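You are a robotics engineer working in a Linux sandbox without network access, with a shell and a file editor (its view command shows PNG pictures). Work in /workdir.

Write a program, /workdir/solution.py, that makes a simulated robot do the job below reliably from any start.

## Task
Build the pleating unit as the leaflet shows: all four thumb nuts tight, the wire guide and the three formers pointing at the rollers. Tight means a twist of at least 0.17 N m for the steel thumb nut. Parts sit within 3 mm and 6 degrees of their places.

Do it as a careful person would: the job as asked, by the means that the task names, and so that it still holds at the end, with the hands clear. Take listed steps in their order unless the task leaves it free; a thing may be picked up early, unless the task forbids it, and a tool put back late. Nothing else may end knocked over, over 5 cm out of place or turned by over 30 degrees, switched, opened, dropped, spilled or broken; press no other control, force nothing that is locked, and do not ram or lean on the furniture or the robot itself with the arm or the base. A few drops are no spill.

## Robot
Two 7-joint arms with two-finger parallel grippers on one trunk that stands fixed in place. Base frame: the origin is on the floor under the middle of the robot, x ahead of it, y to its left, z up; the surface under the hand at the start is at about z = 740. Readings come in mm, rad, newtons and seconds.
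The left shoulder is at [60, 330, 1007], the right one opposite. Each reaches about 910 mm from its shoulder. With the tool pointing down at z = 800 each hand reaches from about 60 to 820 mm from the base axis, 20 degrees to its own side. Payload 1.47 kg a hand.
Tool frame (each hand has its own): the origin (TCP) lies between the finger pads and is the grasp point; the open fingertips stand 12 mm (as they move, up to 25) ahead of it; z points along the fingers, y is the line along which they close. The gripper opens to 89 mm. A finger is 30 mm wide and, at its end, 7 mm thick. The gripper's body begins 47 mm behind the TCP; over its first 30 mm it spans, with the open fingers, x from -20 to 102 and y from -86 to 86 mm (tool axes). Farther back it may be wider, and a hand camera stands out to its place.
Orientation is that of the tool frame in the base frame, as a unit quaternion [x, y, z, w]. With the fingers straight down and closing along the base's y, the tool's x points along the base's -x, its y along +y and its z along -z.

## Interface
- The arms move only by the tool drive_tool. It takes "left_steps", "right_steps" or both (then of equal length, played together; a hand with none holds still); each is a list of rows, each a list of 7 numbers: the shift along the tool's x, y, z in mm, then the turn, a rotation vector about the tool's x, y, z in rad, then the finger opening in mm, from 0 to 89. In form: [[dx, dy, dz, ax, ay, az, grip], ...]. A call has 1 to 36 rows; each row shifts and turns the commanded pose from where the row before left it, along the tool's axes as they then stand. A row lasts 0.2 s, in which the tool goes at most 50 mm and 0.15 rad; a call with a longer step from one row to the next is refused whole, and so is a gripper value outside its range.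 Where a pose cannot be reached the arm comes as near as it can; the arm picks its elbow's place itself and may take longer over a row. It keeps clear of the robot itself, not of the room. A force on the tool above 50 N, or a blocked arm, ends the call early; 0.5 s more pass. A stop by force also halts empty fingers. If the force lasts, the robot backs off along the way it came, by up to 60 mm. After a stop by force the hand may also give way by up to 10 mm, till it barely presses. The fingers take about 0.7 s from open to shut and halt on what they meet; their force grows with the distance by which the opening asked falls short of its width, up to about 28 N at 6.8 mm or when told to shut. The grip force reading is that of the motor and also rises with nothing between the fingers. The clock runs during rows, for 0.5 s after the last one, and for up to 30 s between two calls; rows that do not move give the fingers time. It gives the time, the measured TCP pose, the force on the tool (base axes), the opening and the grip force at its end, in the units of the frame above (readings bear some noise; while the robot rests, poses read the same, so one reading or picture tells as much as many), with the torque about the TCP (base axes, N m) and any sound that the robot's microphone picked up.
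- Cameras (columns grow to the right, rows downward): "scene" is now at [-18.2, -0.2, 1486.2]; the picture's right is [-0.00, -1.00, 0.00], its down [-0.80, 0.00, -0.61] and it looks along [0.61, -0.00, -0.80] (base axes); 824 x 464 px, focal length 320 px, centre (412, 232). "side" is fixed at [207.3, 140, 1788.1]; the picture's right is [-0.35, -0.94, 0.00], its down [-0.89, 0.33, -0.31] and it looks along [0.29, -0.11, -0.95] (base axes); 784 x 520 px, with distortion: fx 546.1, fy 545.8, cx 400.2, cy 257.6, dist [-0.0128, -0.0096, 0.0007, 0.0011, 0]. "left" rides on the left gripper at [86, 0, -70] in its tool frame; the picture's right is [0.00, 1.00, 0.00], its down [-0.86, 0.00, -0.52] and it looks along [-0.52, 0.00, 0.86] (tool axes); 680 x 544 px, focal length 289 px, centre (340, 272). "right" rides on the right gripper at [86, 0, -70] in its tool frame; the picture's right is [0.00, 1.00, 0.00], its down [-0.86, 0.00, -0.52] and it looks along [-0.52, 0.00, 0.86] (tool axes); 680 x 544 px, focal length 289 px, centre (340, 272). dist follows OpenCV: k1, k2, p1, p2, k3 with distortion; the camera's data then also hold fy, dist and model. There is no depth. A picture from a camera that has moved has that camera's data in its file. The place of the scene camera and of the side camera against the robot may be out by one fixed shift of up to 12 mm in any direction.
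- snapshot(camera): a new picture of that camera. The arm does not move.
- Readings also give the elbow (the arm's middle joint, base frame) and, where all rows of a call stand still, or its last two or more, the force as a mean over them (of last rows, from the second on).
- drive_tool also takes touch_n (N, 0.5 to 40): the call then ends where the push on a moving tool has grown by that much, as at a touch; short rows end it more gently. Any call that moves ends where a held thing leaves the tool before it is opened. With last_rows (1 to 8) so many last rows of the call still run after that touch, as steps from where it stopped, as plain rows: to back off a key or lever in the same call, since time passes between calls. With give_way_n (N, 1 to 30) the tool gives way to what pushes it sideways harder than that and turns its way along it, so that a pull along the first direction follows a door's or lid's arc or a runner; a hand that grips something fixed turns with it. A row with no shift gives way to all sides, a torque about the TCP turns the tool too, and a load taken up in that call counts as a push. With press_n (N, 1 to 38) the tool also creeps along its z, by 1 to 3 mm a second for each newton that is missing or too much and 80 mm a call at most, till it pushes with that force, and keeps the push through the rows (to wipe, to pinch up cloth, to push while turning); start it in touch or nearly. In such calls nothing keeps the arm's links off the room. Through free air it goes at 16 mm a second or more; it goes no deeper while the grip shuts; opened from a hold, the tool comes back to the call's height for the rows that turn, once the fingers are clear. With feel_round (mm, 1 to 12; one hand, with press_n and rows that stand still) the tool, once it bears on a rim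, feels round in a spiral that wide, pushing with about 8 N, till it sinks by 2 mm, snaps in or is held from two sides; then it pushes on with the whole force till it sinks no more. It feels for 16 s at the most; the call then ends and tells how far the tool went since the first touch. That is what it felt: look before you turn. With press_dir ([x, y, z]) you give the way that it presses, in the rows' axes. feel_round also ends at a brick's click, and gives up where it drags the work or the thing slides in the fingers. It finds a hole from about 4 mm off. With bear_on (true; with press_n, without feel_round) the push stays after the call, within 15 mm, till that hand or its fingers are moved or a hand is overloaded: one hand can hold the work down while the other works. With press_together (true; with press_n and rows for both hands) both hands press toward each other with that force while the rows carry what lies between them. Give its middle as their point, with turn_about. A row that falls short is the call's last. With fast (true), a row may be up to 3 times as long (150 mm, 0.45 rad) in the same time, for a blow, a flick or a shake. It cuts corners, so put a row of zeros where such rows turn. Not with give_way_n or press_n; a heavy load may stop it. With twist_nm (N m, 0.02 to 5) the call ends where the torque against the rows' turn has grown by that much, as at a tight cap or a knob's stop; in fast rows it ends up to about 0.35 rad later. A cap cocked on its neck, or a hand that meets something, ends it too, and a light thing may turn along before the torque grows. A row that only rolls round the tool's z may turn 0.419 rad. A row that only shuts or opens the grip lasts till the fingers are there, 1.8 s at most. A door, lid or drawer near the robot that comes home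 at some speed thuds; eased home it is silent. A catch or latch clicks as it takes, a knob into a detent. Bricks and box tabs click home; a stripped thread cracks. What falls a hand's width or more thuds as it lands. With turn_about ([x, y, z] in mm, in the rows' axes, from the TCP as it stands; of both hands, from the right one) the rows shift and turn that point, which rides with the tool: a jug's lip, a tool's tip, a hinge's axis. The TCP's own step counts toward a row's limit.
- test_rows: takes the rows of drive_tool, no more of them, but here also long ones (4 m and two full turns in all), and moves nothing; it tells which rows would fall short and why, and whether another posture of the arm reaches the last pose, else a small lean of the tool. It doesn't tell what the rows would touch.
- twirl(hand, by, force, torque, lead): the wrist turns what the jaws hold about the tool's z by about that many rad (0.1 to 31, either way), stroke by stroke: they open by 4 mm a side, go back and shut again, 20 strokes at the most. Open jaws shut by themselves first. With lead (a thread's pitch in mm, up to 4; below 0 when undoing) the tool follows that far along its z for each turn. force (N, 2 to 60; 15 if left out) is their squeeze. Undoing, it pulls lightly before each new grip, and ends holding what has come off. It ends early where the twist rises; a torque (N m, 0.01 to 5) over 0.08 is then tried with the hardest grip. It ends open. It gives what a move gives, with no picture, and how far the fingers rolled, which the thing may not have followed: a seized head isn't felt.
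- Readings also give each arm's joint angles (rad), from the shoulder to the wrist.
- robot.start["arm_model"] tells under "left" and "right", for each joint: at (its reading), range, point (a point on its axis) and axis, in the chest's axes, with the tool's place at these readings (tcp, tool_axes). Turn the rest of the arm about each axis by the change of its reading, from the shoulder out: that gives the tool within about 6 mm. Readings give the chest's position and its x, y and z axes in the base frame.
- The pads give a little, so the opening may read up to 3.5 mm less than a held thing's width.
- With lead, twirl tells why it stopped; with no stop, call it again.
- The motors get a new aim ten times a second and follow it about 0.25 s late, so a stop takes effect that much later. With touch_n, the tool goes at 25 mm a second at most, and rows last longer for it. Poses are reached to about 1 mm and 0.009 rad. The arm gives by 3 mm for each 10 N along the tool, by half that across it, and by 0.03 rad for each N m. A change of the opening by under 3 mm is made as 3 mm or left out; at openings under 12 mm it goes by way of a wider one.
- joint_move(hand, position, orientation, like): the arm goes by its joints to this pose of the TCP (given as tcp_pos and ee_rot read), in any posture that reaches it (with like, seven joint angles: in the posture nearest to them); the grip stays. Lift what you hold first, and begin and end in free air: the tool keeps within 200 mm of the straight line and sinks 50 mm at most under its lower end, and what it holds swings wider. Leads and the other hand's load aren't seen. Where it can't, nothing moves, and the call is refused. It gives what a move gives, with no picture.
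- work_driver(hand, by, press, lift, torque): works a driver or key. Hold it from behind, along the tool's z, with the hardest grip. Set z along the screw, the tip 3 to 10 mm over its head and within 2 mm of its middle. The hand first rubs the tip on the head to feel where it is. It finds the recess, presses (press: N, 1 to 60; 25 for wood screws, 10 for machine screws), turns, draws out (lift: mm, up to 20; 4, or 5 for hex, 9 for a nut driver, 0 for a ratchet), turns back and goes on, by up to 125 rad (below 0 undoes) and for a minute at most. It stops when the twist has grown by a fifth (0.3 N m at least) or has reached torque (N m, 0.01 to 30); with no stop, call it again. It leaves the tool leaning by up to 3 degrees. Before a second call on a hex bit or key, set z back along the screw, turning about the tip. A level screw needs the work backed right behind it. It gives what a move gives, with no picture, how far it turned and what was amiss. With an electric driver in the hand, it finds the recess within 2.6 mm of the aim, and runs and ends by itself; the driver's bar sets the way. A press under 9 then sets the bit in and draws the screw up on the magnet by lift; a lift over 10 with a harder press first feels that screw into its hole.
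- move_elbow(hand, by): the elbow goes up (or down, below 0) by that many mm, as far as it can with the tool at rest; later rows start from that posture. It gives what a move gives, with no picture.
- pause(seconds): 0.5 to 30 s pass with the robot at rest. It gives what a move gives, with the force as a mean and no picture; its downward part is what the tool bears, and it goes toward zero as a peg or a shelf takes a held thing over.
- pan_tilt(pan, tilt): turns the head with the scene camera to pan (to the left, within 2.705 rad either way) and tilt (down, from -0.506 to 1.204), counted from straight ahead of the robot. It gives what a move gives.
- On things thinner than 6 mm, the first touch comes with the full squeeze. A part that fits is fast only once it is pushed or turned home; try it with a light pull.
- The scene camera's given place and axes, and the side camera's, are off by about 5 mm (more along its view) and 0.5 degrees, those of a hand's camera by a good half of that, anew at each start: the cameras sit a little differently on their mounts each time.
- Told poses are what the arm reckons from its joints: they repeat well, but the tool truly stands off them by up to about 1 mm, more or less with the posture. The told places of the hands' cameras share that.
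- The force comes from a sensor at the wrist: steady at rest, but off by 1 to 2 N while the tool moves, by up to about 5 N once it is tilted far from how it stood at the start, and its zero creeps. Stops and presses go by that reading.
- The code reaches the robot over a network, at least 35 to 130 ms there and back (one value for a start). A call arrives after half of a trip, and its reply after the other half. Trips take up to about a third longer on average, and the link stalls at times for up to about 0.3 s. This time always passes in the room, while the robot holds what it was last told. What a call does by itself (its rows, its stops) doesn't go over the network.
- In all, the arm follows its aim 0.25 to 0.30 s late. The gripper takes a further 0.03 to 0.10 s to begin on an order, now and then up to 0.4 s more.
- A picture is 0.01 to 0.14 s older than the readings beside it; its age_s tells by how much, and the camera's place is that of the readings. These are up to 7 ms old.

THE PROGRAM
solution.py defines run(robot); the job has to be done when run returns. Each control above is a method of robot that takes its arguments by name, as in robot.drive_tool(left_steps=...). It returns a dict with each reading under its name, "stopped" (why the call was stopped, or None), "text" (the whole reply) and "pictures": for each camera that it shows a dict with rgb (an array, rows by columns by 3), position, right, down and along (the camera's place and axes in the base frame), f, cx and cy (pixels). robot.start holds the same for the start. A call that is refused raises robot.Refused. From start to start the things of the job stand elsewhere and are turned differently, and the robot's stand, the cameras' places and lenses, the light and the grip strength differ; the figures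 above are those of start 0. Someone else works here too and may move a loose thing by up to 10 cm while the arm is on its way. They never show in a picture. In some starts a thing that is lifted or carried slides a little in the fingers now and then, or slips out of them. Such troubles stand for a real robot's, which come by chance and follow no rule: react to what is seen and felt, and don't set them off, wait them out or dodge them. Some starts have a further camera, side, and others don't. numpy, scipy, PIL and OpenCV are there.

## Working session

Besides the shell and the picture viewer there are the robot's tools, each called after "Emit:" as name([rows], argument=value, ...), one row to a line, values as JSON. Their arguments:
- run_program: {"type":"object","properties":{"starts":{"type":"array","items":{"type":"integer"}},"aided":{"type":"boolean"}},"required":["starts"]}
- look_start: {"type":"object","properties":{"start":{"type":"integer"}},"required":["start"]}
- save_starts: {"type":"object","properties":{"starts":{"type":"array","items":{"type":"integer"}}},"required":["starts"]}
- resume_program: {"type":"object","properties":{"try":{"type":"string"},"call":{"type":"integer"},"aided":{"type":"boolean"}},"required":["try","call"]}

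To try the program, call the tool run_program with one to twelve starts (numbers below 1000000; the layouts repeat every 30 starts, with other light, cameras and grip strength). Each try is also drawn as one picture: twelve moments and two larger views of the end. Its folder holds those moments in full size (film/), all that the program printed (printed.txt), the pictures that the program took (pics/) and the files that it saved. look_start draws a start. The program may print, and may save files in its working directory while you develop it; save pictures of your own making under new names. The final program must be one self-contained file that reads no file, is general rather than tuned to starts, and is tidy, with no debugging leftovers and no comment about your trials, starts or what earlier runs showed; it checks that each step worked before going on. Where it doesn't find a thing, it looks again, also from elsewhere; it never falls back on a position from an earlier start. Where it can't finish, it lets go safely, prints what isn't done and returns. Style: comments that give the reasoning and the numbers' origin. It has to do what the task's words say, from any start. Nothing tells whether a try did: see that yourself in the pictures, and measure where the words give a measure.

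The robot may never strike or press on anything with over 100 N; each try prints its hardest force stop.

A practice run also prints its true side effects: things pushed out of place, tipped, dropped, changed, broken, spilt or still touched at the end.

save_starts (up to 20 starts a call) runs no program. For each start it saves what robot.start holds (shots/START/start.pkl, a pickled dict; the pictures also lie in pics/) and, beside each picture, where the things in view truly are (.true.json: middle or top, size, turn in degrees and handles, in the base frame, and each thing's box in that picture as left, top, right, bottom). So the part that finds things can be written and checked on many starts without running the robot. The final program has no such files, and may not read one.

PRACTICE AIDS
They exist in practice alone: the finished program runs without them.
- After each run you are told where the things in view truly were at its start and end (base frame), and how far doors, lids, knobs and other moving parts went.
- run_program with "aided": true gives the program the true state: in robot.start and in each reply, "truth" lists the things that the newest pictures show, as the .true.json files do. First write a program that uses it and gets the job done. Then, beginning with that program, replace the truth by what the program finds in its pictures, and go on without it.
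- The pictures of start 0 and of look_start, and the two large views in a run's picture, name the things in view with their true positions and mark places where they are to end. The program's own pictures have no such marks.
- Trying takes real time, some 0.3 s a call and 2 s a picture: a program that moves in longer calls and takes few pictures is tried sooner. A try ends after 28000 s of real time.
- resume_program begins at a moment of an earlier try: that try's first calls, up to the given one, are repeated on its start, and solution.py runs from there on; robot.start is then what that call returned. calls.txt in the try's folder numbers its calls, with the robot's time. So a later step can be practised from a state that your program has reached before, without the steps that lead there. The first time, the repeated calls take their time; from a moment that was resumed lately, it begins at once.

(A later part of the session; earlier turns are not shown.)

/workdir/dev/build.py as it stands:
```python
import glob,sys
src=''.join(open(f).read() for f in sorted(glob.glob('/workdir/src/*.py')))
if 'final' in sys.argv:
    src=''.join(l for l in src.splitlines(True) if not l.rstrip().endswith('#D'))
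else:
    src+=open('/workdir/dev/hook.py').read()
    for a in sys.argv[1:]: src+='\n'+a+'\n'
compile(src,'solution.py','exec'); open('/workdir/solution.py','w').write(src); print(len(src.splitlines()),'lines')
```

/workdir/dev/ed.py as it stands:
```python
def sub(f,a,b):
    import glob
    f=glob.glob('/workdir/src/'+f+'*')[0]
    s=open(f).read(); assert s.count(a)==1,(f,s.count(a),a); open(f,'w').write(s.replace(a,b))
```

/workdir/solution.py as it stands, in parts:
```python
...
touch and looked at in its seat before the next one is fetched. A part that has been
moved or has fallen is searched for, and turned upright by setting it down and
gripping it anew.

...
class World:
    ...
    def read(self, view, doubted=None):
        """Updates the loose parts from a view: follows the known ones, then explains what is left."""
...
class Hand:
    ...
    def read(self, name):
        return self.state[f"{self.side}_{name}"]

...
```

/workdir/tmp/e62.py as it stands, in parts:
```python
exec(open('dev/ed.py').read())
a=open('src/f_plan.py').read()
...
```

```bash
cd /workdir && sed -n 1130,1620p solution.py
```

```text
        return reply["stopped"]

    def rows(self, poses):
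        steps = [inv(A) @ B for A, B in zip([self.aim] + poses, poses)]
        return {f"{self.side}_steps": [[*np.round(S[:3, 3], 4).tolist(), *np.round(rotvec(S), 6).tolist(), self.grip]
                                       for S in steps]}

    def follow(self, poses, rest=0, **options):
        """Drives through the poses, a row each. Gives why it was stopped, or None."""
        poses = list(poses) + [poses[-1]] * rest
        for first in range(0, len(poses), 36):
            batch = poses[first:first + 36]
            stopped = self.call("drive_tool", **self.rows(batch), **options)
            miss = distance(batch[-1], self.tool)
            if not stopped and miss > 15 and "press_n" not in options:
                stopped = "it fell short"
            # The commanded pose isn't told. A stop resets it; in free air it is where the tool stands.
            self.aim = self.tool if stopped or miss > 5 and not options else batch[-1]
            if self.held and ("left the tool" in (stopped or "") or self.read("opening") < 8):
                name, self.held = self.held.kind.name, None
                raise Slipped(f"the {name} slipped out of the fingers")
            if stopped:
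                return stopped
        if not options:
            self.aim = between(self.aim, self.tool, 0.3)
        return None

    def go(self, *goals, rest=1):
        """A move through free air."""
        stopped = self.follow(self.route(goals), rest)
        if stopped:
            raise Trouble(f"the {self.side} hand was stopped on its way: {stopped}")

    def line(self, goal, step):
        count = int(np.ceil(max(distance(self.aim, goal) / step, angle(self.aim, goal) / 0.1, 1)))
        return [between(self.aim, goal, (i + 1) / count) for i in range(count)]

    def rise(self):
        """Straight up to the travelling height."""
        if self.aim[2, 3] < TRAVEL - 1:
            self.follow(self.line(at_height(self.aim, TRAVEL), 20))

    def creep(self, by, force, step=5.0):
        """Shifts the hand slowly till it is there or touches. Gives how much of the way is left."""
        goal = shifted(self.aim, by)
        end = self.tool[:3, 3] + by
        stopped = self.follow(self.line(goal, step), touch_n=force)
        return max(0.01, (end - self.tool[:3, 3]) @ unit(by)) if stopped else 0.0

    def feel_round(self):
        """Pushes down lightly and searches in a small spiral till the held part sinks."""
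        self.follow([self.aim] * 10, press_n=8, press_dir=(-self.tool[2, :3]).tolist(), feel_round=3)
        self.creep(-3 * Z, 0.5, step=0.5)        # a stop by touch takes the push off again
        self.aim = self.tool

    def settle(self, goal, point):
        """Brings a point of the tool frame to its goal as exactly as the arm allows.

        The arm leaves out moves under about 1 mm, so each correction is made as a small detour.
        """
        for attempt in range(6):
            miss = apply(goal, point) - apply(self.tool, point)
            turn = angle(goal, self.tool)
            if np.linalg.norm(miss[:2]) < 0.25 + 0.06 * attempt and abs(miss[2]) < 1.2 and turn < 0.012:
                break
            end = self.aim @ inv(self.tool) @ goal if turn >= 0.012 else shifted(self.aim, miss)
            detour = shifted(end, (2.5, 2.5, 2.5))
            if self.follow(self.line(detour, 10) + [detour, end], rest=2):
                raise Trouble("the hand was stopped while lining up")

        self.grip = float(np.clip(opening, 0, WIDE))
        self.call("drive_tool", **{f"{self.side}_steps": [[0, 0, 0, 0, 0, 0, self.grip]]})

    def unwind(self):
        """Goes home by the joints, into the posture with the elbow up and joint 7 far from its ends."""
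        # A move by the joints may sink by 50 mm, so it starts that much over the travelling height.
        up = at_height(self.aim, max(self.aim[2, 3], TRAVEL + 60))
        routes = [self.route([T]) for T in (self.drawn_in(up, 520), self.within_reach(up), up)]
        if self.aim[2, 3] < TRAVEL + 55:
            self.follow(next(filter(self.manages, routes), routes[-1]))
        like = [-self.sign * self.bearing(self.home), -0.3, 0, 2.2, 0, 1.3, self.last_joint(self.home)]
        for _ in range(2):
            try:
                self.call("joint_move", hand=self.side, like=[float(q) for q in like],
                          position=self.home[:3, 3].tolist(),
                          orientation=Rotation.from_matrix(self.home[:3, :3]).as_quat().tolist())
                break
            except Trouble:      # the swing would be too wide: first as near as rows can bring it
                self.follow(self.route([self.home]))
        self.aim = self.tool

    def snap(self):
        picture = self.robot.snapshot(camera=self.side)["pictures"][self.side]
        return View(picture, self.tool[:3, 3], max(self.read("opening"), 0), self.mount, self.tint)


# ---------------------------------------------------------------- choosing grips

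FLOOR_GAP = 2.3              # under the fingers: the arm is off by 1 mm, and so may the part's height be


@dataclass(eq=False)
class Seat:
    """A part's place in the unit, in the plate's frame."""
    kind: Kind
    T: np.ndarray
    entry: float             # how far over its seat the part's underside meets the stud or peg
    name: str


def build_order():
    """The leaflet's steps. Within a step the order is free."""
    ends = {"left": STUD_Y, "right": -STUD_Y}
    crosswise = np.pi / 2 * Z
    base = PLATE_TOP + 0.5       # the face lies that much over the bevelled edge that pictures show

    def saddles(kind, foot, height):
        return [Seat(kind, pose((NIP_X, y, base + foot + height / 2), crosswise),
                     STUD_TOP - base - foot, f"{side} {kind.name}") for side, y in ends.items()]

    def roller(kind, axis):
        # The journals (10 mm thick) have to pass between the studs from their tops on.
        return [Seat(kind, pose((NIP_X, 0, base + axis), crosswise), STUD_TOP - base - axis + 5, kind.name)]

    nuts = [Seat(NUT, pose((x, y, base + 77)), STUD_TOP - base - 70, f"{row} {side} thumb nut")
            for row, x in zip(("near", "far"), STUD_X) for side, y in ends.items()]
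    formers = [[Seat(kind, pose((PEG_X, y, base), -crosswise), PEG_TOP - base, kind.name)]
               for kind, y in ((PURPLE_FORMER, -66), (GREEN_FORMER, -22), (YELLOW_FORMER, 22), (WIRE_GUIDE, 66))]
    return [saddles(GOLD_SADDLE, 0, 22), roller(BARE_ROLLER, 22), saddles(BLACK_SADDLE, 22, 32),
            roller(RED_ROLLER, 54), saddles(BLUE_SADDLE, 54, 16), nuts, *formers]


@dataclass
class Grip:
    G: np.ndarray            # the tool's pose in the part's frame
    width: float
    cost: float
    square: bool = True      # the pads lie flat on the part, so its pose in the hand is known


def square_grips(kind):
    """All ways to pinch a kind's main solid flat on: closing axis, lean about it, depth and sideways offset."""
    centre, half = kind.shape.solids[0].box
    half = abs(centre[:3, :3]) @ half
    # Costs only rank the grips: 0 for the plain one from above, more for each thing that makes it less sure.
    closing = {"saddle": ((0, 0), (1, 1.5), (2, 1.5)), "former": ((0, 0), (1, 1.5), (2, 1.5)),
               "roller": ((1, 0),), "nut": ((0, 0), (2, 1.5))}[kind.family]
    near = (0, -7, 7, -11, 11)
    asides = {"roller": (0,), "former": near, "nut": (*near, 15), "saddle": (*near, -20, 20)}[kind.family]
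    for axis, cost in closing:
        width = 2 * half[axis] + (axis == 2) * {"former": 3, "nut": 4}.get(kind.family, 0)   # blade or collar
        # Points of the pinched face; on a round part, of the line that the pads touch.
        extent = half * (np.arange(3) != axis)
        extent *= {"nut": 0.7 if axis == 2 else Z, "roller": X}.get(kind.family, 1)    # 0.7: within the collar
        face = np.stack(np.meshgrid(*(np.linspace(-e, e, int(e) + 1) for e in extent)), -1).reshape(-1, 3)
        home = -Z if axis != 2 else -X
        for y, lean in product((np.eye(3)[axis], -np.eye(3)[axis]), np.radians(np.arange(-180, 180, 7.5))):
            z = pose(turn=lean * y)[:3, :3] @ home
            x = np.cross(y, z)
            # Leant far, a finger's corner would meet the table unless the finger is set aside.
            for aside in asides:
                under = face[abs(face @ x - aside) < 13]
                if not len(under):
                    continue
                first = (under @ z).min()
                # Depth of the pads past the first point they cover. 13 mm holds well.
                for depth in (11, 9, 7, 5, 4) if kind.family == "roller" else (18, 13, 11, 9, 7):
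                    at = centre[:3, 3] + aside * x + (first + depth - tip_reach(width)) * z
                    price = cost + 0.008 * aside ** 2 + 0.15 * max(0, 13 - depth) + 0.01 * abs(18 - depth)
                    if kind.family == "roller" and depth < 9:      # only good for fetching it nearer
                        price += 3
                    yield Grip(pose_of_axes(at, x, y, z), width, price), aside, depth


def grips_for(kind):
    """The square grips, and askew ones for fetching a part from where no square one fits."""
    grips = []
    for grip, aside, depth in square_grips(kind):
        grips.append(grip)
        if kind.family in ("former", "saddle") and depth == 13 and grip.width < 40 and abs(aside) != 7:
            # Far away, a lean across the pads may be the only one that gains reach.
            pads = pose((0, 0, tip_reach(grip.width) - 6))
            for roll in (-0.39, -0.26, -0.13, 0.13, 0.26, 0.39):
                G = grip.G @ pads @ pose(turn=roll * X) @ inv(pads)
                grips.append(Grip(G, grip.width, grip.cost + 3 + 8 * abs(roll), square=False))
        if kind is NUT and grip.width == NUT_HEIGHT and depth in (9, 13) and abs(grip.G[0, 2]) > 0.6:
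            # A nut that has rolled up against something is pinched along that thing; the pads turn it.
            for skew in (-1.1, -0.75, -0.4, 0.4, 0.75, 1.1):
                across = NUT_WIDTH * abs(np.sin(skew)) + NUT_HEIGHT * np.cos(skew)
                G = pose(turn=skew * X) @ at_height(grip.G, 0)
                grips.append(Grip(G, across, grip.cost + 3, square=False))
    if kind.family == "roller":
        # Its shoulders are 16 mm thick, so there the hand can lean 15 degrees more and reach 50 mm farther.
        # The fingers stay 3 mm off the body's end, and the camera is on the outer side, to see all of it.
        for end in (-1, 1):
            G = pose_of_axes((103 * end, 0, tip_reach(16) - 4), end * X, -end * Y, -Z)
            grips.append(Grip(G, 16.0, 5, square=False))
    return grips


def same_poses(kind, T):
    """The poses that a round part at T may as well be taken to have."""
    if kind is NUT:
        return [T @ pose(turn=a * Z) for a in np.arange(0, np.pi, np.pi / 12)]
    if kind.family == "roller":
        return [T @ pose(turn=a * X) for a in np.radians(np.arange(-45, 46, 3.75))]
    return [T]


def nearest_twin(kind, T, other):
    """The pose that looks the same as T and is turned least against the other."""
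    T = min((T @ twin for twin in kind.twins), key=lambda T: angle(T, other))
    if kind.family in ("nut", "roller"):
        a, b = (P[:3, 2 if kind is NUT else 0] for P in (other, T))
        if a @ b > 0.5:
            T = shifted(pose(turn=np.cross(a, b)) @ shifted(other, -other[:3, 3]), T[:3, 3])
    return T


@dataclass
class Plan:
    """One move of one part."""
    hand: Hand
    part: Part
    grip: Grip
    G: np.ndarray            # the tool's pose in the frame of the part as it lies
    opening: float           # of the fingers on their way in
    cost: float
    seat: Seat = None        # where it goes: a seat, or a spot on the table
    goal: np.ndarray = None  # the tool's pose there, for a seat in the plate's frame
    drop: float = 0.0        # how far over its place the part has to be let go
    plate: np.ndarray = None     # the plate's pose as it was last seen from over the seat

    @property
    def seated(self):
        """The part's pose in its seat, in the plate's frame."""
        return self.goal @ inv(self.G)

    @property
    def drags(self):
        """A roller that is held by its end can only be slid over the table."""
        return self.part.kind.family == "roller" and not self.grip.square


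class Planner:
    """Chooses hand, grip and place, such that the arm reaches and the hand touches nothing else."""

    def __init__(self, world, hands):
        self.world, self.hands = world, hands
        self.grips = {kind.name: grips_for(kind) for kind in KINDS}
        self.failed = []         # (hand, tool pose) of grips that didn't work

    @staticmethod
    def room(tool, openings, obstacles, floor):
        """Least gap round the hand, down at the part and on its straight way there."""
        if min(lowest(tool, opening) for opening in openings) < floor + FLOOR_GAP:
            return -1.0
        gap = clearance([b for opening in openings for b in hand_boxes(tool, opening)], obstacles)
        if gap > 0:
            way = [b for back in (20, 45, 75, 110) for b in hand_boxes(tool @ pose((0, 0, -back)), max(openings))]
            gap = min(gap, clearance(way, obstacles))
        return gap

    def pick_room(self, plan):
        """Least gap to other things. It is below 0 too if the hand would meet the part before the pads do."""
        part, grip, tool = plan.part, plan.grip, plan.part.T @ plan.G
        if part.kind.family == "former" and clearance(hand_boxes(tool, grip.width + 5), part.boxes()[1:]) < 0:
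            return -1.0
        own = part.kind.shape.boxes(tool @ inv(grip.G))      # a round part's boxes are turned to suit the grip
        if not grip.square and clearance(hand_boxes(tool, plan.opening), own) < 1.5:
            return -1.0
        floor = self.world.floor(part.T[:3, 3])
        return self.room(tool, (grip.width, plan.opening), self.world.obstacles(but=part), floor)

    def picks(self, part, hands=None):
        """Ways to take the part up, cheapest first; room round the hand isn't checked yet."""
        grips = self.grips[part.kind.name]
        G = np.array([g.G for g in grips])
        plans = []
        for T in same_poses(part.kind, part.T):
            tools = T @ G
            lean = np.arccos(np.clip(-tools[:, 2, 2], -1, 1))
            # The camera stands out on the tool's +x side and mustn't be leant toward the table.
            level = (abs(tools[:, 2, 1]) < 0.4) | (part.kind.family == "roller")
            usable = (lean < 1.2) & (tools[:, 2, 0] > -0.5) & level
            for i in np.flatnonzero(usable):
                if lowest(tools[i], grips[i].width) < TABLE + FLOOR_GAP:
                    continue
                own_lean = np.arccos(np.clip(-grips[i].G[2, 2], -1, 1))
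                if part.kind.family == "roller" and own_lean > 0.55:
                    continue
                for hand in hands or self.hands:
                    if hand.spare_reach(tools[i]) > 5:
                        cost = grips[i].cost + 3 * lean[i] + 3 * own_lean * (part.kind.family == "roller")
                        cost += 0.15 * abs(hand.last_joint(tools[i])) + 0.3 * (hand.spare_reach(tools[i]) < 20)
                        cost += 2 * sum(h is hand and distance(F, tools[i]) < 12 and angle(F, tools[i]) < 0.3
                                        for h, F in self.failed)
                        plans.append(Plan(hand, part, grips[i], inv(part.T) @ tools[i], 0, cost))
        return sorted(plans, key=lambda p: p.cost)

    def can_pick(self, plan):
        tool = plan.part.T @ plan.G
        return plan.hand.reaches(tool) and plan.hand.reaches(backed_off(tool)) and self.has_room(plan)

    def has_room(self, plan):
        """Also sets the opening: as wide as there is room for."""
        for spare, needed in ((18, 4.0), (11, 2.5), (7, 1.5)):
            plan.opening = min(WIDE, plan.grip.width + spare)
            if self.pick_room(plan) > needed:
                return True
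        return False

    def can_seat(self, plan, seat):
        """Checks that the hand can bring the part to the seat in this grip, and notes how."""
        kind, hand, grip = seat.kind, plan.hand, plan.grip
        if not grip.square:
            return False
        if kind is NUT:      # it is turned about the tool's z, so it must be held on that axis
            if np.linalg.norm(grip.G[:2, 3]) > 0.1 or grip.G[2, 2] > -0.999:
                return False
            goals = [seat.T @ pose(turn=a * Z) @ grip.G for a in (np.pi / 2, -np.pi / 2)]
            goals = [g for g in goals if g[0, 0] > 0]
        else:
            goals = [seat.T @ twin @ grip.G for twin in kind.twins]
        plate, obstacles = self.world.plate, self.world.obstacles(but=plan.part)
        fallen = [p for p in self.world.loose if p is not plan.part and self.world.on_plate(p.T)]
        if clearance(kind.shape.boxes(plate @ seat.T), [b for p in fallen for b in p.boxes()]) < 0:
            return False
        for goal in sorted(goals, key=lambda g: abs(hand.last_joint(plate @ g))):
            tool = plate @ goal
            if tool[2, 2] > -0.85 or not (hand.reaches(tool) and hand.reaches(shifted(tool, (seat.entry + 14) * Z))):
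                continue
            # A saddle slides down its studs by itself, so it may be let go a little early.
            for drop in range(0, 13, 2) if kind.family == "saddle" else (0,):
                if self.room(shifted(tool, drop * Z), (grip.width + 7,), obstacles, TABLE + PLATE_TOP) > 1.2:
                    plan.seat, plan.goal, plan.drop = seat, goal, drop
                    return True
        return False

    def direct(self, parts, seats, hands=None):
        """The best way to take one of the parts straight to one of the seats, or None."""
        best, tried = None, {}
        for plan in sorted((p for part in parts for p in self.picks(part, hands)), key=lambda p: p.cost):
            if plan.cost > (best.cost if best else 3.6):
                break
            key = (plan.hand.side, id(plan.grip))
            if key not in tried:
                near = sorted(seats, key=lambda s: -plan.hand.sign * s.T[1, 3])
                tried[key] = any(self.can_seat(plan, seat) for seat in near) and (plan.seat, plan.goal, plan.drop)
            if tried[key] and self.can_pick(plan):
                plan.seat, plan.goal, plan.drop = tried[key]
                plan.cost += 0.1 * plan.drop + 0.4 * (plan.opening < min(WIDE, plan.grip.width + 12))
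                if best is None or plan.cost < best.cost:
                    best = plan
        return best

    def spots(self, part, towards):
        """Free places on the table in easy reach, the roomiest and nearest first."""
        x0, _, y0, y1 = self.world.area(90)
        x, y = np.meshgrid(np.arange(max(x0, 340), 640, 25), np.arange(max(y0, -430), min(y1, 430), 25))
        grid = np.column_stack([x.ravel(), y.ravel(), np.full(x.size, TABLE + 8)])
        free = np.min([np.linalg.norm(np.maximum(abs(apply(inv(B), grid)) - half, 0), axis=1)
                       for B, half in self.world.obstacles(but=part)], 0)
        size = np.linalg.norm(part.kind.shape.corners(np.eye(4))[:, :2], axis=1).max()
        cost = (np.linalg.norm(grid - towards, axis=1) + 0.3 * np.linalg.norm(grid - part.T[:3, 3], axis=1)
                - 6 * np.minimum(free - size, 35))
        order = [i for i in np.argsort(cost) if free[i] > min(size, 60) + 8]
        kept = []
        for i in order:
            if all(np.linalg.norm(grid[i] - k) > 45 for k in kept):
                kept.append(grid[i] * (1, 1, 0) + TABLE * Z)
        return kept

    def put_downs(self, plan, rest, towards):
        """Poses of the part on the table, resting that way, that this grip allows."""
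        part, hand, shape = plan.part, plan.hand, plan.part.kind.shape
        obstacles = self.world.obstacles(but=part)
        yaws = np.arange(0, 2 * np.pi, np.pi / 6)
        for spot in self.spots(part, towards):
            poses = [pose(spot, yaw * Z) @ rest for yaw in yaws]
            for T in sorted(poses, key=lambda T: abs(hand.last_joint(T @ plan.G))):
                tool = shifted(T @ plan.G, plan.drop * Z)
                if not (hand.reaches(tool) and hand.reaches(backed_off(tool))):
                    continue
                gap = self.room(tool, (plan.grip.width, min(WIDE, plan.grip.width + 14)), obstacles, TABLE - 1)
                if gap > 10 and clearance(shape.boxes(T), obstacles) > 12:
                    yield T

    def turnings(self, parts, turns):
        """Picks after which a part can be set down that many regrips from upright, each with that rest."""
        found = []
        for part in (p for p in parts if p.kind.turns(p.T) > turns - 1):     # never farther from upright
            kind = part.kind
            rests = [resting(kind.shape, up) for up, t in kind.all_ups if t == turns]
            for plan in (p for p in self.picks(part) if not p.drags):
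                if (kind.family, turns) in (("roller", 0), ("nut", 1)):      # a round part rests on any side
                    up = -plan.G[:3, 2] * ((1, 1, 0) if kind is NUT else (0, 1, 1))
                    rests = [resting(kind.shape, up)] if np.linalg.norm(up) > 0.35 else []
                for rest in rests:
                    tool = rest @ plan.G
                    drop = max(0, FLOOR_GAP - 0.5 - lowest(tool, plan.grip.width))
                    # A nut is too small for the fingers to clear the table both before and after a quarter turn.
                    if tool[2, 2] < -0.35 and abs(tool[2, 1]) < 0.4 and drop <= 10 * (kind is NUT):
                        cost = plan.cost + 4 * np.arccos(min(1, -tool[2, 2])) ** 2 + 0.5 * drop
                        found.append((cost, plan, rest, drop))
        for _, plan, rest, drop in sorted(found, key=lambda f: f[0]):
            if self.can_pick(plan):
                plan.drop = drop
                yield plan, rest

    def relay(self, parts, seats):
        """A way to set a part down where it can be taken to a seat from, or at least nearer to upright."""
        towards = min(((self.world.plate @ s.T)[:3, 3] for s in seats),
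                      key=lambda at: np.linalg.norm(at - parts[0].T[:3, 3]))
        towards = np.array([towards[0] - 180, 0.6 * towards[1], TABLE])
        for turns in (0, 1, 2):
            for plan, rest in islice(self.turnings(parts, turns), 8):
                for T in islice(self.put_downs(plan, rest, towards), 24):
                    # A part never lands exactly as meant, so the next move must allow for 0.1 rad either way.
                    landings = [pose(T[:3, 3], turn * Z) @ shifted(T, -T[:3, 3]) for turn in (-0.1, 0.1)]
                    if all(self.leads_on(plan.part, landing, seats, turns) for landing in landings):
                        plan.goal = shifted(T @ plan.G, plan.drop * Z)
                        return plan
        return None

    def drag(self, parts):
        """A way to slide a roller nearer that has rolled too far out to be lifted, or up against something."""
        rollers = [p for p in parts if p.kind.family == "roller" and p.T[2, 3] < TABLE + 18]     # on the bare table
        for plan in (p for part in rollers for p in self.picks(part) if p.drags and self.can_pick(p)):
            part, tool = plan.part, plan.part.T @ plan.G
            inward = unit((plan.hand.shoulder - tool[:3, 3]) * (1, 1, 0))
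            ways = [self.free_way(plan, apply(pose(turn=turn * Z), inward)) for turn in (0, 0.6, -0.6, 1.2, -1.2)]
            for way in ways:
                # Best is the middle of the stretch where it can be lifted; failing that, any gain will do.
                good = [by for by in way if self.leads_on(part, shifted(part.T, by), seats=None, turns=1)]
                if good:
                    plan.goal = shifted(tool, good[len(good) // 2])
                    return plan
            steps = [by for way in ways for by in way if by @ inward > 15]
            if steps:
                plan.goal = shifted(tool, max(steps, key=lambda by: by @ inward))
                return plan
        return None

    def free_way(self, plan, direction):
        """The shifts, 10 mm apart, by which hand and part can slide that way and keep 6 mm or the gap they have."""
        tool, obstacles = plan.part.T @ plan.G, self.world.obstacles(but=plan.part)
        groups = (hand_boxes(tool, plan.opening), plan.part.boxes())
        needed = [min(6, clearance(boxes, obstacles)) for boxes in groups]

        def free(by):
            gaps = [clearance([(shifted(B, by), half) for B, half in boxes], obstacles) for boxes in groups]
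            return np.all(np.greater_equal(gaps, needed)) and plan.hand.reaches(shifted(tool, by))

        return list(takewhile(free, np.outer(np.arange(10, 141, 10), direction)))

    def leads_on(self, part, T, seats, turns):
        """Whether the part, if it lay at T, could be taken to a seat or turned nearer to upright."""
        lying, part.T = part.T, T
        try:
            if turns:
                return any(next(self.turnings([part], fewer), None) for fewer in range(turns))
            plan = self.direct([part], seats)
            return plan is not None and plan.cost < 2.2
        finally:
            part.T = lying


def backed_off(tool):
    """The pose on the tool's own axis from which the hand looks at a part and travels."""
    return tool @ pose((0, 0, -np.clip((TRAVEL - tool[2, 3]) / -tool[2, 2], 0, 150)))


# ---------------------------------------------------------------- the job

THREAD_PITCH = 1.25          # M8
THREAD_LENGTH = 8.5          # a nut slides down its stud till this far over its seat
TIGHT = 0.17                 # N m, from the task
TWIST = TIGHT + 0.09         # the wrist's reading is noisy, so a nut gets up to 0.06 less than is asked


class Job:
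    def __init__(self, robot):
        self.robot = robot
        state = {k: v for k, v in robot.start.items() if k != "pictures"}
        self.hands = [Hand(robot, side, state) for side in SIDES]
        self.world = self.planner = None
        self.steps = build_order()       # the seats still empty, step by step
        self.stuck = 0                   # how often no grip was found since a part was last fitted
        self.round = cycle(self.lookouts())
```

```bash
cd /workdir && sed -n 1620,2143p solution.py
```

```text
        self.round = cycle(self.lookouts())
        self.sides = cycle(np.pi * np.array([0.5, 1.0, 1.5, 0.75, 1.25, 0.3]))

    # ---- getting about

    def park(self, hand):
        """Out of the other hand's way, on its own side."""
        if not hand.parked:
            # With the elbow this low, rows could swing the forearm onto the table.
            by_joints = self.world is None or hand.read("elbow")[2] < TABLE + 260
            if not by_joints:
                self.travel(hand, hand.home, alone=True)
            if by_joints or hand.wound_up:
                hand.unwind()
            hand.parked = True

    def clear_way(self, hand, route, margin):
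        """Whether hand and load keep that far from everything, checked every 8 mm: less than a nut is wide."""
        obstacles = self.world.obstacles()
        boxes = hand_boxes(np.eye(4), hand.read("opening"))
        boxes += hand.held.kind.shape.boxes(hand.hold) if hand.held else hand_boxes(np.eye(4), hand.grip)
        for A, B in zip([hand.aim] + route, route):
            count = int(max(distance(A, B) / 8, angle(A, B) / 0.07)) + 1
            for T in (between(A, B, (i + 1) / count) for i in range(count)):
                if hand.spare_reach(T) < 1 or clearance([(T @ P, half) for P, half in boxes], obstacles) < margin:
                    return False
        return True

    def travel(self, hand, goal, alone=False, rest=1):
        """From one pose in the air to another: straight, or by way of places nearer the shoulder."""
        for other in self.hands:
            if other is not hand and not alone:
                self.park(other)

        def inward(T, up):
            return at_height(hand.drawn_in(T, 560), max(T[2, 3], TRAVEL + up))

        for unwound in (False, True):
            start = hand.aim
            high = [at_height(T, max(T[2, 3], TRAVEL)) for T in (start, goal)]
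            ways = [[], high[:1], high[1:], high, [high[0], inward(start, 0), inward(goal, 0), high[1]],
                    [inward(start, 20), inward(goal, 20)], [inward(start, 90), inward(goal, 90)]]
            # A short cut needs room, as the arm lags and cuts corners at speed. The last way is over everything.
            for way, margin in zip(ways, (20, 20, 20, 2, 2, 10, -np.inf)):
                route = hand.route(way + [goal])
                if (self.world is None or self.clear_way(hand, route, margin)) and hand.manages(route):
                    return hand.go(*way, goal, rest=rest)
            if not unwound:
                hand.unwind()
        raise Trouble(f"the {hand.side} hand finds no way")

    def go_look(self, hand, T, rest=1):
        hand.grip = WIDE
        try:
            self.travel(hand, hand.within_reach(T), rest=rest)
        except Trouble:          # a picture from where the hand stopped is of use too
            hand.follow([hand.aim], rest=2)

    def look(self, hand, doubted=None):
        view = hand.snap()
        self.world.read(view, doubted)
        return view

    def lookouts(self):
        """Places to look from, in the order tried. Each view covers about 700 x 400 mm."""
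        for x, yaw, rows in ((580, 0.5, (66, 290)), (580, 1.5, (150, 400)), (580, 0.5, (490,)),
                             (420, 1.0, (100, 380)), (660, 0.25, (120, 400)), (420, 0.5, (-30, 200))):
            for hand in self.hands:
                for y in rows:
                    yield hand, downward((x, hand.sign * y, TABLE + 270), hand.sign * yaw * np.pi)

    # ---- finding things

    def survey(self):
        """Finds the plate, calibrates both cameras on it, and lists the parts. False if that fails."""
        for hand in self.hands:
            self.park(hand)
        views, plate = {hand: [] for hand in self.hands}, None
        for count, (hand, T) in enumerate(self.lookouts(), 1):
            self.go_look(hand, T)
            views[hand].append(hand.snap())
            plate = find_plate(sum(views.values(), []), 0.65) if count >= 4 else None
            if plate is not None:
                break
        else:
            return False
        for hand in reversed(self.hands):
            hand.tint = np.median([v.tint for v in views[hand]], 0)
            inward = unit((hand.shoulder - plate[:3, 3]) * (1, 1, 0))
            for yaw, height in ((0.5, 175), (0.85, 200), (1.15, 170), (1.5, 190)):
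                T = downward(plate[:3, 3] + 70 * inward + height * Z, hand.sign * yaw * np.pi)
                self.go_look(hand, T @ pose((-35, 0, 0)), rest=2)
                views[hand].append(hand.snap())
            mount, hand.plate, miss = calibrate(views[hand], plate)
            if miss > 0.5:       # blur and grain leave 0.2 px at most, so the plate was moved meanwhile
                return False
            hand.mount = mount
            for view in views[hand]:
                view.set_mount(mount)
        left, right = (hand.plate for hand in self.hands)
        if distance(left, right) > 5:    # each arm is off by only 1 mm or so
            return False
        plate = between(left, right, 0.5)
        views = sorted(sum(views.values(), []), key=lambda v: -v.eye[2])
        self.world = World(plate, find_leaflet(views, plate))
        for view in views:
            self.world.read(view)
        self.planner = Planner(self.world, self.hands)
        return True

    def find(self, kind, wanted):
        """Looks round till that many loose parts of the kind are known; after ten looks, one will do."""
        for count in range(2 * len(list(self.lookouts()))):
            if len(self.world.of_kind(kind)) >= (wanted if count < 10 else 1):
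                return self.world.of_kind(kind)
            if count >= 6:       # it should have shown by now, so it may have been knocked over
                self.world.dropped.add(kind)
            hand, T = next(self.round)
            self.go_look(hand, T)
            self.look(hand)
        raise Trouble(f"no {kind.name} is to be seen")

    def inspect(self, part):
        """Looks at a part that there seems to be no grip for, from another side each time."""
        hand = min(self.hands, key=lambda h: np.linalg.norm(part.T[:3, 3] - h.shoulder))
        above = at_height(downward(part.T[:3, 3], hand.sign * next(self.sides)), TRAVEL + 20)
        self.go_look(hand, hand.drawn_in(above, 600))
        self.look(hand, doubted=part)
        self.world.forget(part)

    # ---- taking up and setting down

    def see_again(self, plan):
        """Finds the part afresh from just over it. False if it doesn't lie as the plan has it."""
        hand, kind, planned = plan.hand, plan.part.kind, plan.part.T
        hand.grip = WIDE
        if hand.wound_up:
            self.park(hand)
        self.travel(hand, backed_off(planned @ plan.G))
        view = self.look(hand, doubted=plan.part)
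        for part in self.world.of_kind(kind):
            T = nearest_twin(kind, part.T, planned)
            if part.view is view and distance(T, planned) < 15 and angle(T, planned) < 0.2:
                plan.part, part.T = part, T
                if not hand.manages(hand.line(T @ plan.G, 25)):
                    raise Trouble(f"the {hand.side} hand can't get down to the {kind.name}")
                return self.planner.has_room(plan)
        self.world.forget(plan.part)
        self.planner.failed.append((hand, planned @ plan.G))
        return False

    def close_on(self, plan, part):
        """Grips the part, from a pose just short of it, and checks width and picture."""
        hand, tool = plan.hand, part.T @ plan.G
        # Someone may move things meanwhile, so the last stretch is made by touch.
        if hand.follow(hand.line(tool, 5), touch_n=7) and distance(hand.tool, tool) > 2.5:
            raise Trouble(f"the fingers met something on their way to the {part.kind.name}")
        # The pads centre the part and square it; along them it stays where it lay.
        hand.hold = inv(plan.G)
        hand.hold[[0, 2], 3] = (inv(hand.tool) @ part.T)[[0, 2], 3]
        opening = hand.grip
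        hand.set_grip(0)
        # The pads give, so the opening may read up to 3.5 mm less than the part's width.
        least = NUT_HEIGHT if part.kind is NUT and not plan.grip.square else plan.grip.width
        closed = least - 4.5 < hand.read("opening") < plan.grip.width + (2 if plan.grip.square else 6)
        if closed and plan.grip.square:
            # Down here a neighbour may hide a small part, which is looked at again in the air.
            # But a roller that was moved along its axis is as wide as ever, and mustn't be lifted by its end.
            closed = self.see_hold(hand, hand.snap(), part.kind, part.propped) or part.kind.family != "roller"
        if not closed:
            hand.set_grip(opening)
            raise Trouble(f"the fingers did not close properly on the {part.kind.name}")
        hand.held = part

    def take_hold(self, plan):
        """Goes down along the fingers and grips the part."""
        hand, tool = plan.hand, plan.part.T @ plan.G
        hand.grip = plan.opening
        hand.follow(hand.line(backed_off(tool), 20), rest=2)
        hand.go(tool @ pose((0, 0, -55)))
        self.close_on(plan, plan.part)
        self.world.forget(plan.part)

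    def drag(self, plan):
        """Slides the held roller over the table, which takes under 5 N unless it meets something."""
        hand = plan.hand
        hand.creep((plan.goal - hand.aim)[:3, 3] * (1, 1, 0), 10)
        self.let_go(hand, plan.opening - plan.grip.width)
        hand.follow([hand.aim], rest=3)
        self.withdraw(hand)

    def lift(self, plan):
        """Straight up at first; on the plate all the way, since the part may have fallen over a stud."""
        hand = plan.hand
        up, clear = at_height(hand.aim, TRAVEL), shifted(backed_off(plan.part.T @ plan.G), 5 * Z)
        if self.world.on_plate(plan.part.T) and hand.reaches(up):
            hand.go(up, rest=0)
        else:
            hand.go(shifted(hand.aim, 20 * Z), clear, rest=0)

    @staticmethod
    def see_hold(hand, view, kind, slipped):
        """Measures how the part sits between the pads, where it can slide and swivel. False if it isn't seen."""
        pads = pose((0, 0, tip_reach(view.opening) - 6))
        asides, sags, swivels = (0, -2.5, 2.5), (0,), (0,)
        if slipped:
            sags, swivels = (0, 3, 6, -3), (0, -0.1, 0.1, -0.2, 0.2)
        if kind.family == "roller":
            asides, swivels = (0,), 0.35 * np.array(swivels)
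        guesses = [view.tool @ pads @ pose((x, 0, z), a * Y) @ inv(pads) @ hand.hold
                   for x in asides for z in sags for a in swivels]
        before = view.tool @ hand.hold

        def handicap(T):
            # One picture hardly tells a sag from a shift aside, but a part that slides goes down.
            by = T[:3, 3] - before[:3, 3]
            aside = np.linalg.norm(by[:2]) * (kind.family != "roller")
            moved = slipped and (distance(T, before) > 1.2 or angle(T, before) > 0.03)
            return 0.06 * moved + 0.04 * aside + 0.006 * abs(by[2]) + 0.02 * max(by[2], 0) + 0.4 * angle(T, before)

        T, support, right = view.best_fit(kind, guesses, handicap, (1, 0.3, 0.5, 0.002, 0.012, 0.002), view.tool)
        seen = support > 0.65 or support > 0.5 and right > 0.2       # steel may mirror the dark hand
        hold = inv(view.tool) @ T
        if seen:
            hand.hold = hold
        return seen

    @staticmethod
    def let_go(hand, spare):
        hand.held = None
        hand.set_grip(hand.read("opening") + spare)

    def put_down(self, hand, tool):
        """Lowers the held part by touch till the tool is at that pose, and leaves it there."""
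        self.travel(hand, backed_off(tool), rest=0)
        hand.go(shifted(tool, 30 * Z))
        if not hand.creep(-23 * Z, 5):
            hand.creep(-10 * Z, 4, step=1.5)
        self.let_go(hand, 6)
        hand.follow([hand.aim], rest=3)      # between the fingers a round part comes to rest and can't roll off
        self.let_go(hand, 6)
        self.withdraw(hand)

    def withdraw(self, hand):
        """Backs the empty hand off along its fingers, and looks at what it left."""
        hand.follow(hand.line(backed_off(hand.aim), 25))
        hand.set_grip(WIDE)
        return self.look(hand)

    # ---- fitting

    def see_plate(self, plan, view):
        """Notes the plate's pose in this picture, against which the camera's errors mostly cancel. False if unseen."""
        hand = plan.hand

        def fit(T, loose=1, spans=(4, 2, 1.5)):
            hiders = self.world.hiders(T)
            if hand.held:
                hiders.append((hand.held.kind.shape, view.tool @ hand.hold))
            return view.fit(PLATE, T, loose * np.array([1, 1, 0, 0, 0, 0.004]), spans=spans, hiders=hiders)

        plate, support = fit(hand.plate)
        if support < 0.8:        # it stands loose on the table, so it may have been pushed or moved
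            guesses = [T @ pose((x, y, 0)) for T in (hand.plate, find_plate([view], 0.2)) if T is not None
                       for x in (-4, 0, 4) for y in (-4, 0, 4)]
            other = max((fit(fit(T, 10, (14, 8, 5))[0]) for T in guesses), key=lambda f: f[1])
            if other[1] > max(0.72, support + 0.06):
                plate, support = other
        # The arm's own errors make it seem off by up to 1 mm and 0.003 rad; more than that is a true move.
        if support > 0.65 and (distance(plate, hand.plate) > 1.5 or angle(plate, hand.plate) > 0.005):
            move = plate @ inv(hand.plate)
            for thing in (self.world, *self.hands):
                thing.plate = move @ thing.plate
            for part in self.world.fitted:
                part.T = move @ part.T
        seen = support > 0.55    # a grainy picture alone bears out up to 0.45 of any edges
        plan.plate = plate if seen else hand.plate
        return seen

    def line_up(self, plan):
        """Brings the held part 4 mm over its studs or peg."""
        hand, seat, expected = plan.hand, plan.seat, plan.hand.plate
        over = shifted(expected @ plan.seated @ inv(hand.hold), (seat.entry + 12) * Z)
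        if distance(hand.aim, at_height(over, hand.aim[2, 3])) < 8:
            hand.go(at_height(hand.aim, over[2, 3]), over, rest=2)
        else:
            self.travel(hand, over, rest=2)
        view = hand.snap()
        if not self.see_hold(hand, view, seat.kind, slipped=True):
            raise Trouble(f"the {seat.name} is not to be seen between the fingers")
        if not self.see_plate(plan, view) or distance(plan.plate @ seat.T, expected @ seat.T) > 10:
            raise Trouble("the base plate is not where it was")
        goal = shifted(plan.plate @ plan.seated @ inv(hand.hold), (seat.entry + 4) * Z)
        if angle(inv(plan.G), hand.hold) > 0.25 or not hand.reaches(goal):
            raise Trouble(f"the {seat.name} has swivelled too far in the fingers")
        hand.settle(goal, hand.hold[:3, 3])

    @staticmethod
    def lower(plan, retry):
        """Lowers the lined-up part onto its studs or peg. False if it is caught on the way."""
        hand, seat, family = plan.hand, plan.seat, plan.seat.kind.family
        end = THREAD_LENGTH if family == "nut" else plan.drop

        def height():
            return (hand.tool @ hand.hold - plan.plate @ plan.seated)[2, 3]

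        def down(level, force, step):
            if height() > level + 1.5:
                hand.creep((level - height()) * Z, force, step)
            return height() < max(level, end) + (5 if family == "saddle" and level <= end else 2.5)

        # Slowly past the top of the stud or peg, briskly along it, slowly onto the seat.
        entered = down(seat.entry - 6, 5, 1)
        if not entered and retry and family != "roller":
            hand.feel_round()
            entered = down(seat.entry - 6, 5, 1)
        if not entered:
            return False
        home = down(end + 7, 10, 5) and down(end if plan.drop else end - 2, 6, 1)
        # Down here, feeling round would drag the plate along. A saddle may slide the rest of the way by itself.
        return home or retry and family == "saddle"

    @staticmethod
    def tighten(plan, height):
        """Turns a nut, which is that far over its seat, till it is tight. One call makes three turns."""
        hand, tool = plan.hand, plan.plate @ plan.goal
        for _ in range(6):
            # The tool creeps over the strokes, so it is set on the stud's axis anew for each call.
            over = shifted(tool, max(height, 0.5) * Z)
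            hand.grip = plan.grip.width + 12
            hand.follow(hand.route([shifted(over, 8 * Z)]))
            hand.follow(hand.line(over, 4), touch_n=7)
            hand.settle(over, (0, 0, 0))
            # Pads that squeeze with only 20 N slip at about 0.22 N m. Once they have rolled on
            # past the seat, the nut has had all they can give, and a lower mark just confirms it.
            mark = TWIST if height > -1 else TIGHT + 0.05
            stopped = hand.call("twirl", hand=hand.side, by=31, lead=THREAD_PITCH, torque=mark)
            rolled, hand.aim = hand.state["fingers rolled"], hand.tool
            hand.set_grip(hand.grip)
            height -= rolled * THREAD_PITCH / (2 * np.pi)
            slipped = re.search(r"at about ([\d.]+) N m", stopped or "")
            if "torque asked for" in (stopped or "") or slipped and float(slipped[1]) > TIGHT + 0.04:
                return True
        return False

    def look_down(self, plan):
        """A picture from over the seat, in which the plate is measured afresh."""
        hand = plan.hand
        hand.rise()
        self.go_look(hand, at_height(hand.plate @ plan.goal, TRAVEL + 10), rest=3)
        view = hand.snap()
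        self.see_plate(plan, view)
        return view

    def see_seat(self, plan):
        """Gives the pose of the part in the seat and how high it rides, or None if it isn't there."""
        view, shape = self.look_down(plan), plan.seat.kind.shape
        target = plan.plate @ plan.seated
        hiders = [(PLATE, plan.plate), *self.world.hiders(plan.plate)]
        guesses = [shifted(target, up * Z) for up in np.arange(0, plan.seat.entry + 3, 3)]
        T, support, right = view.best_fit(plan.seat.kind, guesses, lambda T: 0.01 * min(3, distance(T, target)),
                                          (0.5, 0.5, 2, 0.02, 0.02, 0.02), target, hiders)
        rise = (shape.corners(T) - shape.corners(target))[:, 2].max()
        # From above, a roller's height shows poorly. But it can only ride high if it is off along its axis.
        if plan.seat.kind.family == "roller" and rise < 6 and np.linalg.norm((T - target)[:2, 3]) < 1.3:
            rise = 0.0
        return (T, rise) if support > 0.5 and right > 0.2 else None

    def insert(self, plan):
        """Brings the held part into its seat and sees that it is there."""
        hand, seat, tight = plan.hand, plan.seat, False
        for attempt in range(5):
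            try:
                if hand.held:
                    self.line_up(plan)
                    if not self.lower(plan, retry=attempt > 0):
                        continue
                    self.let_go(hand, 8)
                    tight = seat.kind is NUT and self.tighten(plan, THREAD_LENGTH)
            except Slipped:
                if distance(at_height(hand.tool, TABLE), at_height(hand.plate @ plan.goal, TABLE)) > 25:
                    raise        # else it may have fallen right onto its studs
            seen = self.see_seat(plan)
            if seen is None:
                raise Trouble(f"the {seat.name} is not in its place")
            T, rise = seen       # the task allows 3 mm
            if rise < 2.8 and (tight or seat.kind is not NUT):
                self.world.fitted.append(Part(seat.kind, self.world.plate @ plan.seated))
                return
            if seat.kind is NUT:
                tight = self.tighten(plan, rise)
            else:                # it is caught on something: lift it off and set it in again
                hand.grip = plan.grip.width + 9
                hand.follow(hand.line(shifted(T @ plan.G, max(30, plan.drop) * Z), 20), rest=4)
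                self.close_on(plan, Part(seat.kind, shifted(T, plan.drop * Z * (rise < plan.drop)), True))
        raise Trouble(f"the {seat.name} does not go into its place")

    def recover(self, plan):
        """After trouble: puts a held part back where it was taken from, and frees the hand."""
        hand = plan.hand
        for _ in range(3):
            try:
                if hand.held:
                    hand.rise()
                    self.put_down(hand, plan.part.T @ plan.G)
                else:
                    self.withdraw(hand)
                return
            except Slipped:
                pass
            except Trouble:      # the arm may have worked itself into an awkward posture
                hand.unwind()
        raise Trouble(f"the {hand.side} hand could not be freed")

    def check_plate(self, plan):
        """Makes sure of the plate's place, as the trouble may have pushed it or come of its being moved."""
        hand = plan.hand
        for yaw in (0.5, 1.0, 1.5, 0.75, 1.25):
            self.go_look(hand, downward(self.world.plate[:3, 3] + 270 * Z, hand.sign * yaw * np.pi), rest=2)
            view = hand.snap()
            if self.see_plate(plan, view):
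                return self.world.read(view)
        raise Trouble("the base plate is no longer to be found")

    # ---- the whole job

    def choose(self, seats):
        """The next move: a part to a seat, or to a better place on the table. None if there is no grip."""
        kind = seats[0].kind
        parts = self.find(kind, len(seats))
        fallen = [p for p in parts if self.world.on_plate(p.T)]      # there it is in the way
        for group in filter(None, (fallen, parts)):
            plan = self.planner.direct(group, seats) or self.planner.relay(group, seats) or self.planner.drag(group)
            if plan:
                return plan
        self.stuck += 1
        if self.stuck > 12:      # by now it has been seen from each of the six sides twice
            raise Trouble(f"there is no way to take hold of the {kind.name} where it lies")
        if self.stuck % 3 == 0:  # looking again hasn't helped, so a neighbour has to make room
            others = [p for p in self.world.loose if p.kind is not kind and distance(p.T, parts[0].T) < 130]
            for other in sorted(others, key=lambda p: distance(p.T, parts[0].T)):
                plan = self.planner.relay([other], [s for step in self.steps for s in step if s.kind is other.kind])
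                if plan:
                    return plan
        self.inspect(parts[self.stuck % len(parts)])
        return None

    def work(self, seats):
        """One move toward filling one of the seats. Gives the plan if it did."""
        plan = self.choose(seats)
        if plan is None:
            return None
        try:
            if not self.see_again(plan):
                return None
            self.take_hold(plan)
            if plan.drags:
                return self.drag(plan)
            self.lift(plan)
            if plan.seat:
                self.insert(plan)
                return plan
            self.put_down(plan.hand, plan.goal)
        except Trouble as trouble:
            self.planner.failed.append((plan.hand, plan.part.T @ plan.G))
            lifted = plan.part not in self.world.loose
            if lifted:           # it may have tumbled
                self.world.dropped.add(plan.part.kind)
            self.recover(plan)
            if lifted:
                self.check_plate(plan)
        return None

    def go_over(self, plan):
        """Tries a fitted nut once more: noise may have stopped it early, or its neighbour have eased it."""
        for _ in range(3):
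            try:
                self.look_down(plan)
                if self.tighten(plan, 0):
                    return plan.hand.rise()
            except Trouble:
                self.recover(plan)
        print(f"The {plan.seat.name} may not be tight.")

    def build(self):
        """Works through the leaflet's steps; a step is done when all its parts are seen in place."""
        if not any(self.survey() for _ in range(3)):
            raise Trouble("the base plate was not found")
        for seats in self.steps:
            done = []
            # A tumbled part takes up to three moves and as many looks, and it may fall again and again.
            for _ in range(30 + 10 * len(seats)):
                plan = self.work(seats)
                if plan:
                    seats.remove(plan.seat)
                    done.append(plan)
                    self.stuck = 0
                if not seats:
                    break
            else:
                raise Trouble(f"the {seats[0].name} could not be fitted")
            for plan in done:
                if plan.seat.kind is NUT:
                    self.go_over(plan)

    def leave(self):
        """Sets down what is still held and takes both hands away from the work."""
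        for hand in self.hands:
            try:
                if hand.held:
                    self.put_down(hand, hand.held.T @ inv(hand.hold))
                self.park(hand)
            except Trouble as trouble:
                print(f"The {hand.side} hand could not be taken clear: {trouble}.")


def run(robot):
    job = Job(robot)
    try:
        job.build()
    except Exception as trouble:     # whatever stops the job, it is reported and the hands let go
        missing = [seat.name for seats in job.steps for seat in seats]
        print(f"Not finished: {trouble}. Not fitted: {', '.join(missing)}.")
    job.leave()
```

```bash
cd /workdir && python - <<'E'
exec(open('dev/ed.py').read())
sub('a_', """moved or has fallen is searched for, and turned upright by setting it down and
gripping it anew.""", """moved or has fallen is searched for, and turned upright by setting it down and
gripping it anew; a roller that has rolled too far out is first slid nearer.""")
E
python dev/build.py final && sed -n 1,16p solution.py && awk 'length>120' solution.py; grep -nE 'dbg|DEV_|SKIP_|#D|STOP_AFTER|traceback|open\(' solution.py; python -c "import ast,sys; ast.parse(open('solution.py').read()); print('ok')"; cp solution.py /tmp/solution_run028.py; rm -rf /tmp/src_bak_run028; cp -r src /tmp/src_bak_run028; md5sum solution.py
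```

```text
2143 lines
"""Builds the pleating unit as its leaflet shows.

Order: gold saddles, bare roller, black saddles, red roller, blue saddles, four
thumb nuts, then the three formers and the wire guide.

All seeing is done with the hand cameras, by laying models of the parts over the
pictures: colour gives a first guess, edges the exact pose. A hole clears its stud by
only half a millimetre, so the cameras are first calibrated on the base plate, and each
part is lined up in one picture that shows both it and the plate. It is lowered by
touch and looked at in its seat before the next one is fetched. A part that has been
moved or has fallen is searched for, and turned upright by setting it down and
gripping it anew; a roller that has rolled too far out is first slid nearer.

Units: mm, rad, N, s. Poses are 4 x 4 matrices. Sizes and colours of the things were
measured in hand-camera pictures; figures of the robot come from its description.
"""
ok
b4b543411b4cc0496f289fc93fd778e0  solution.py
```

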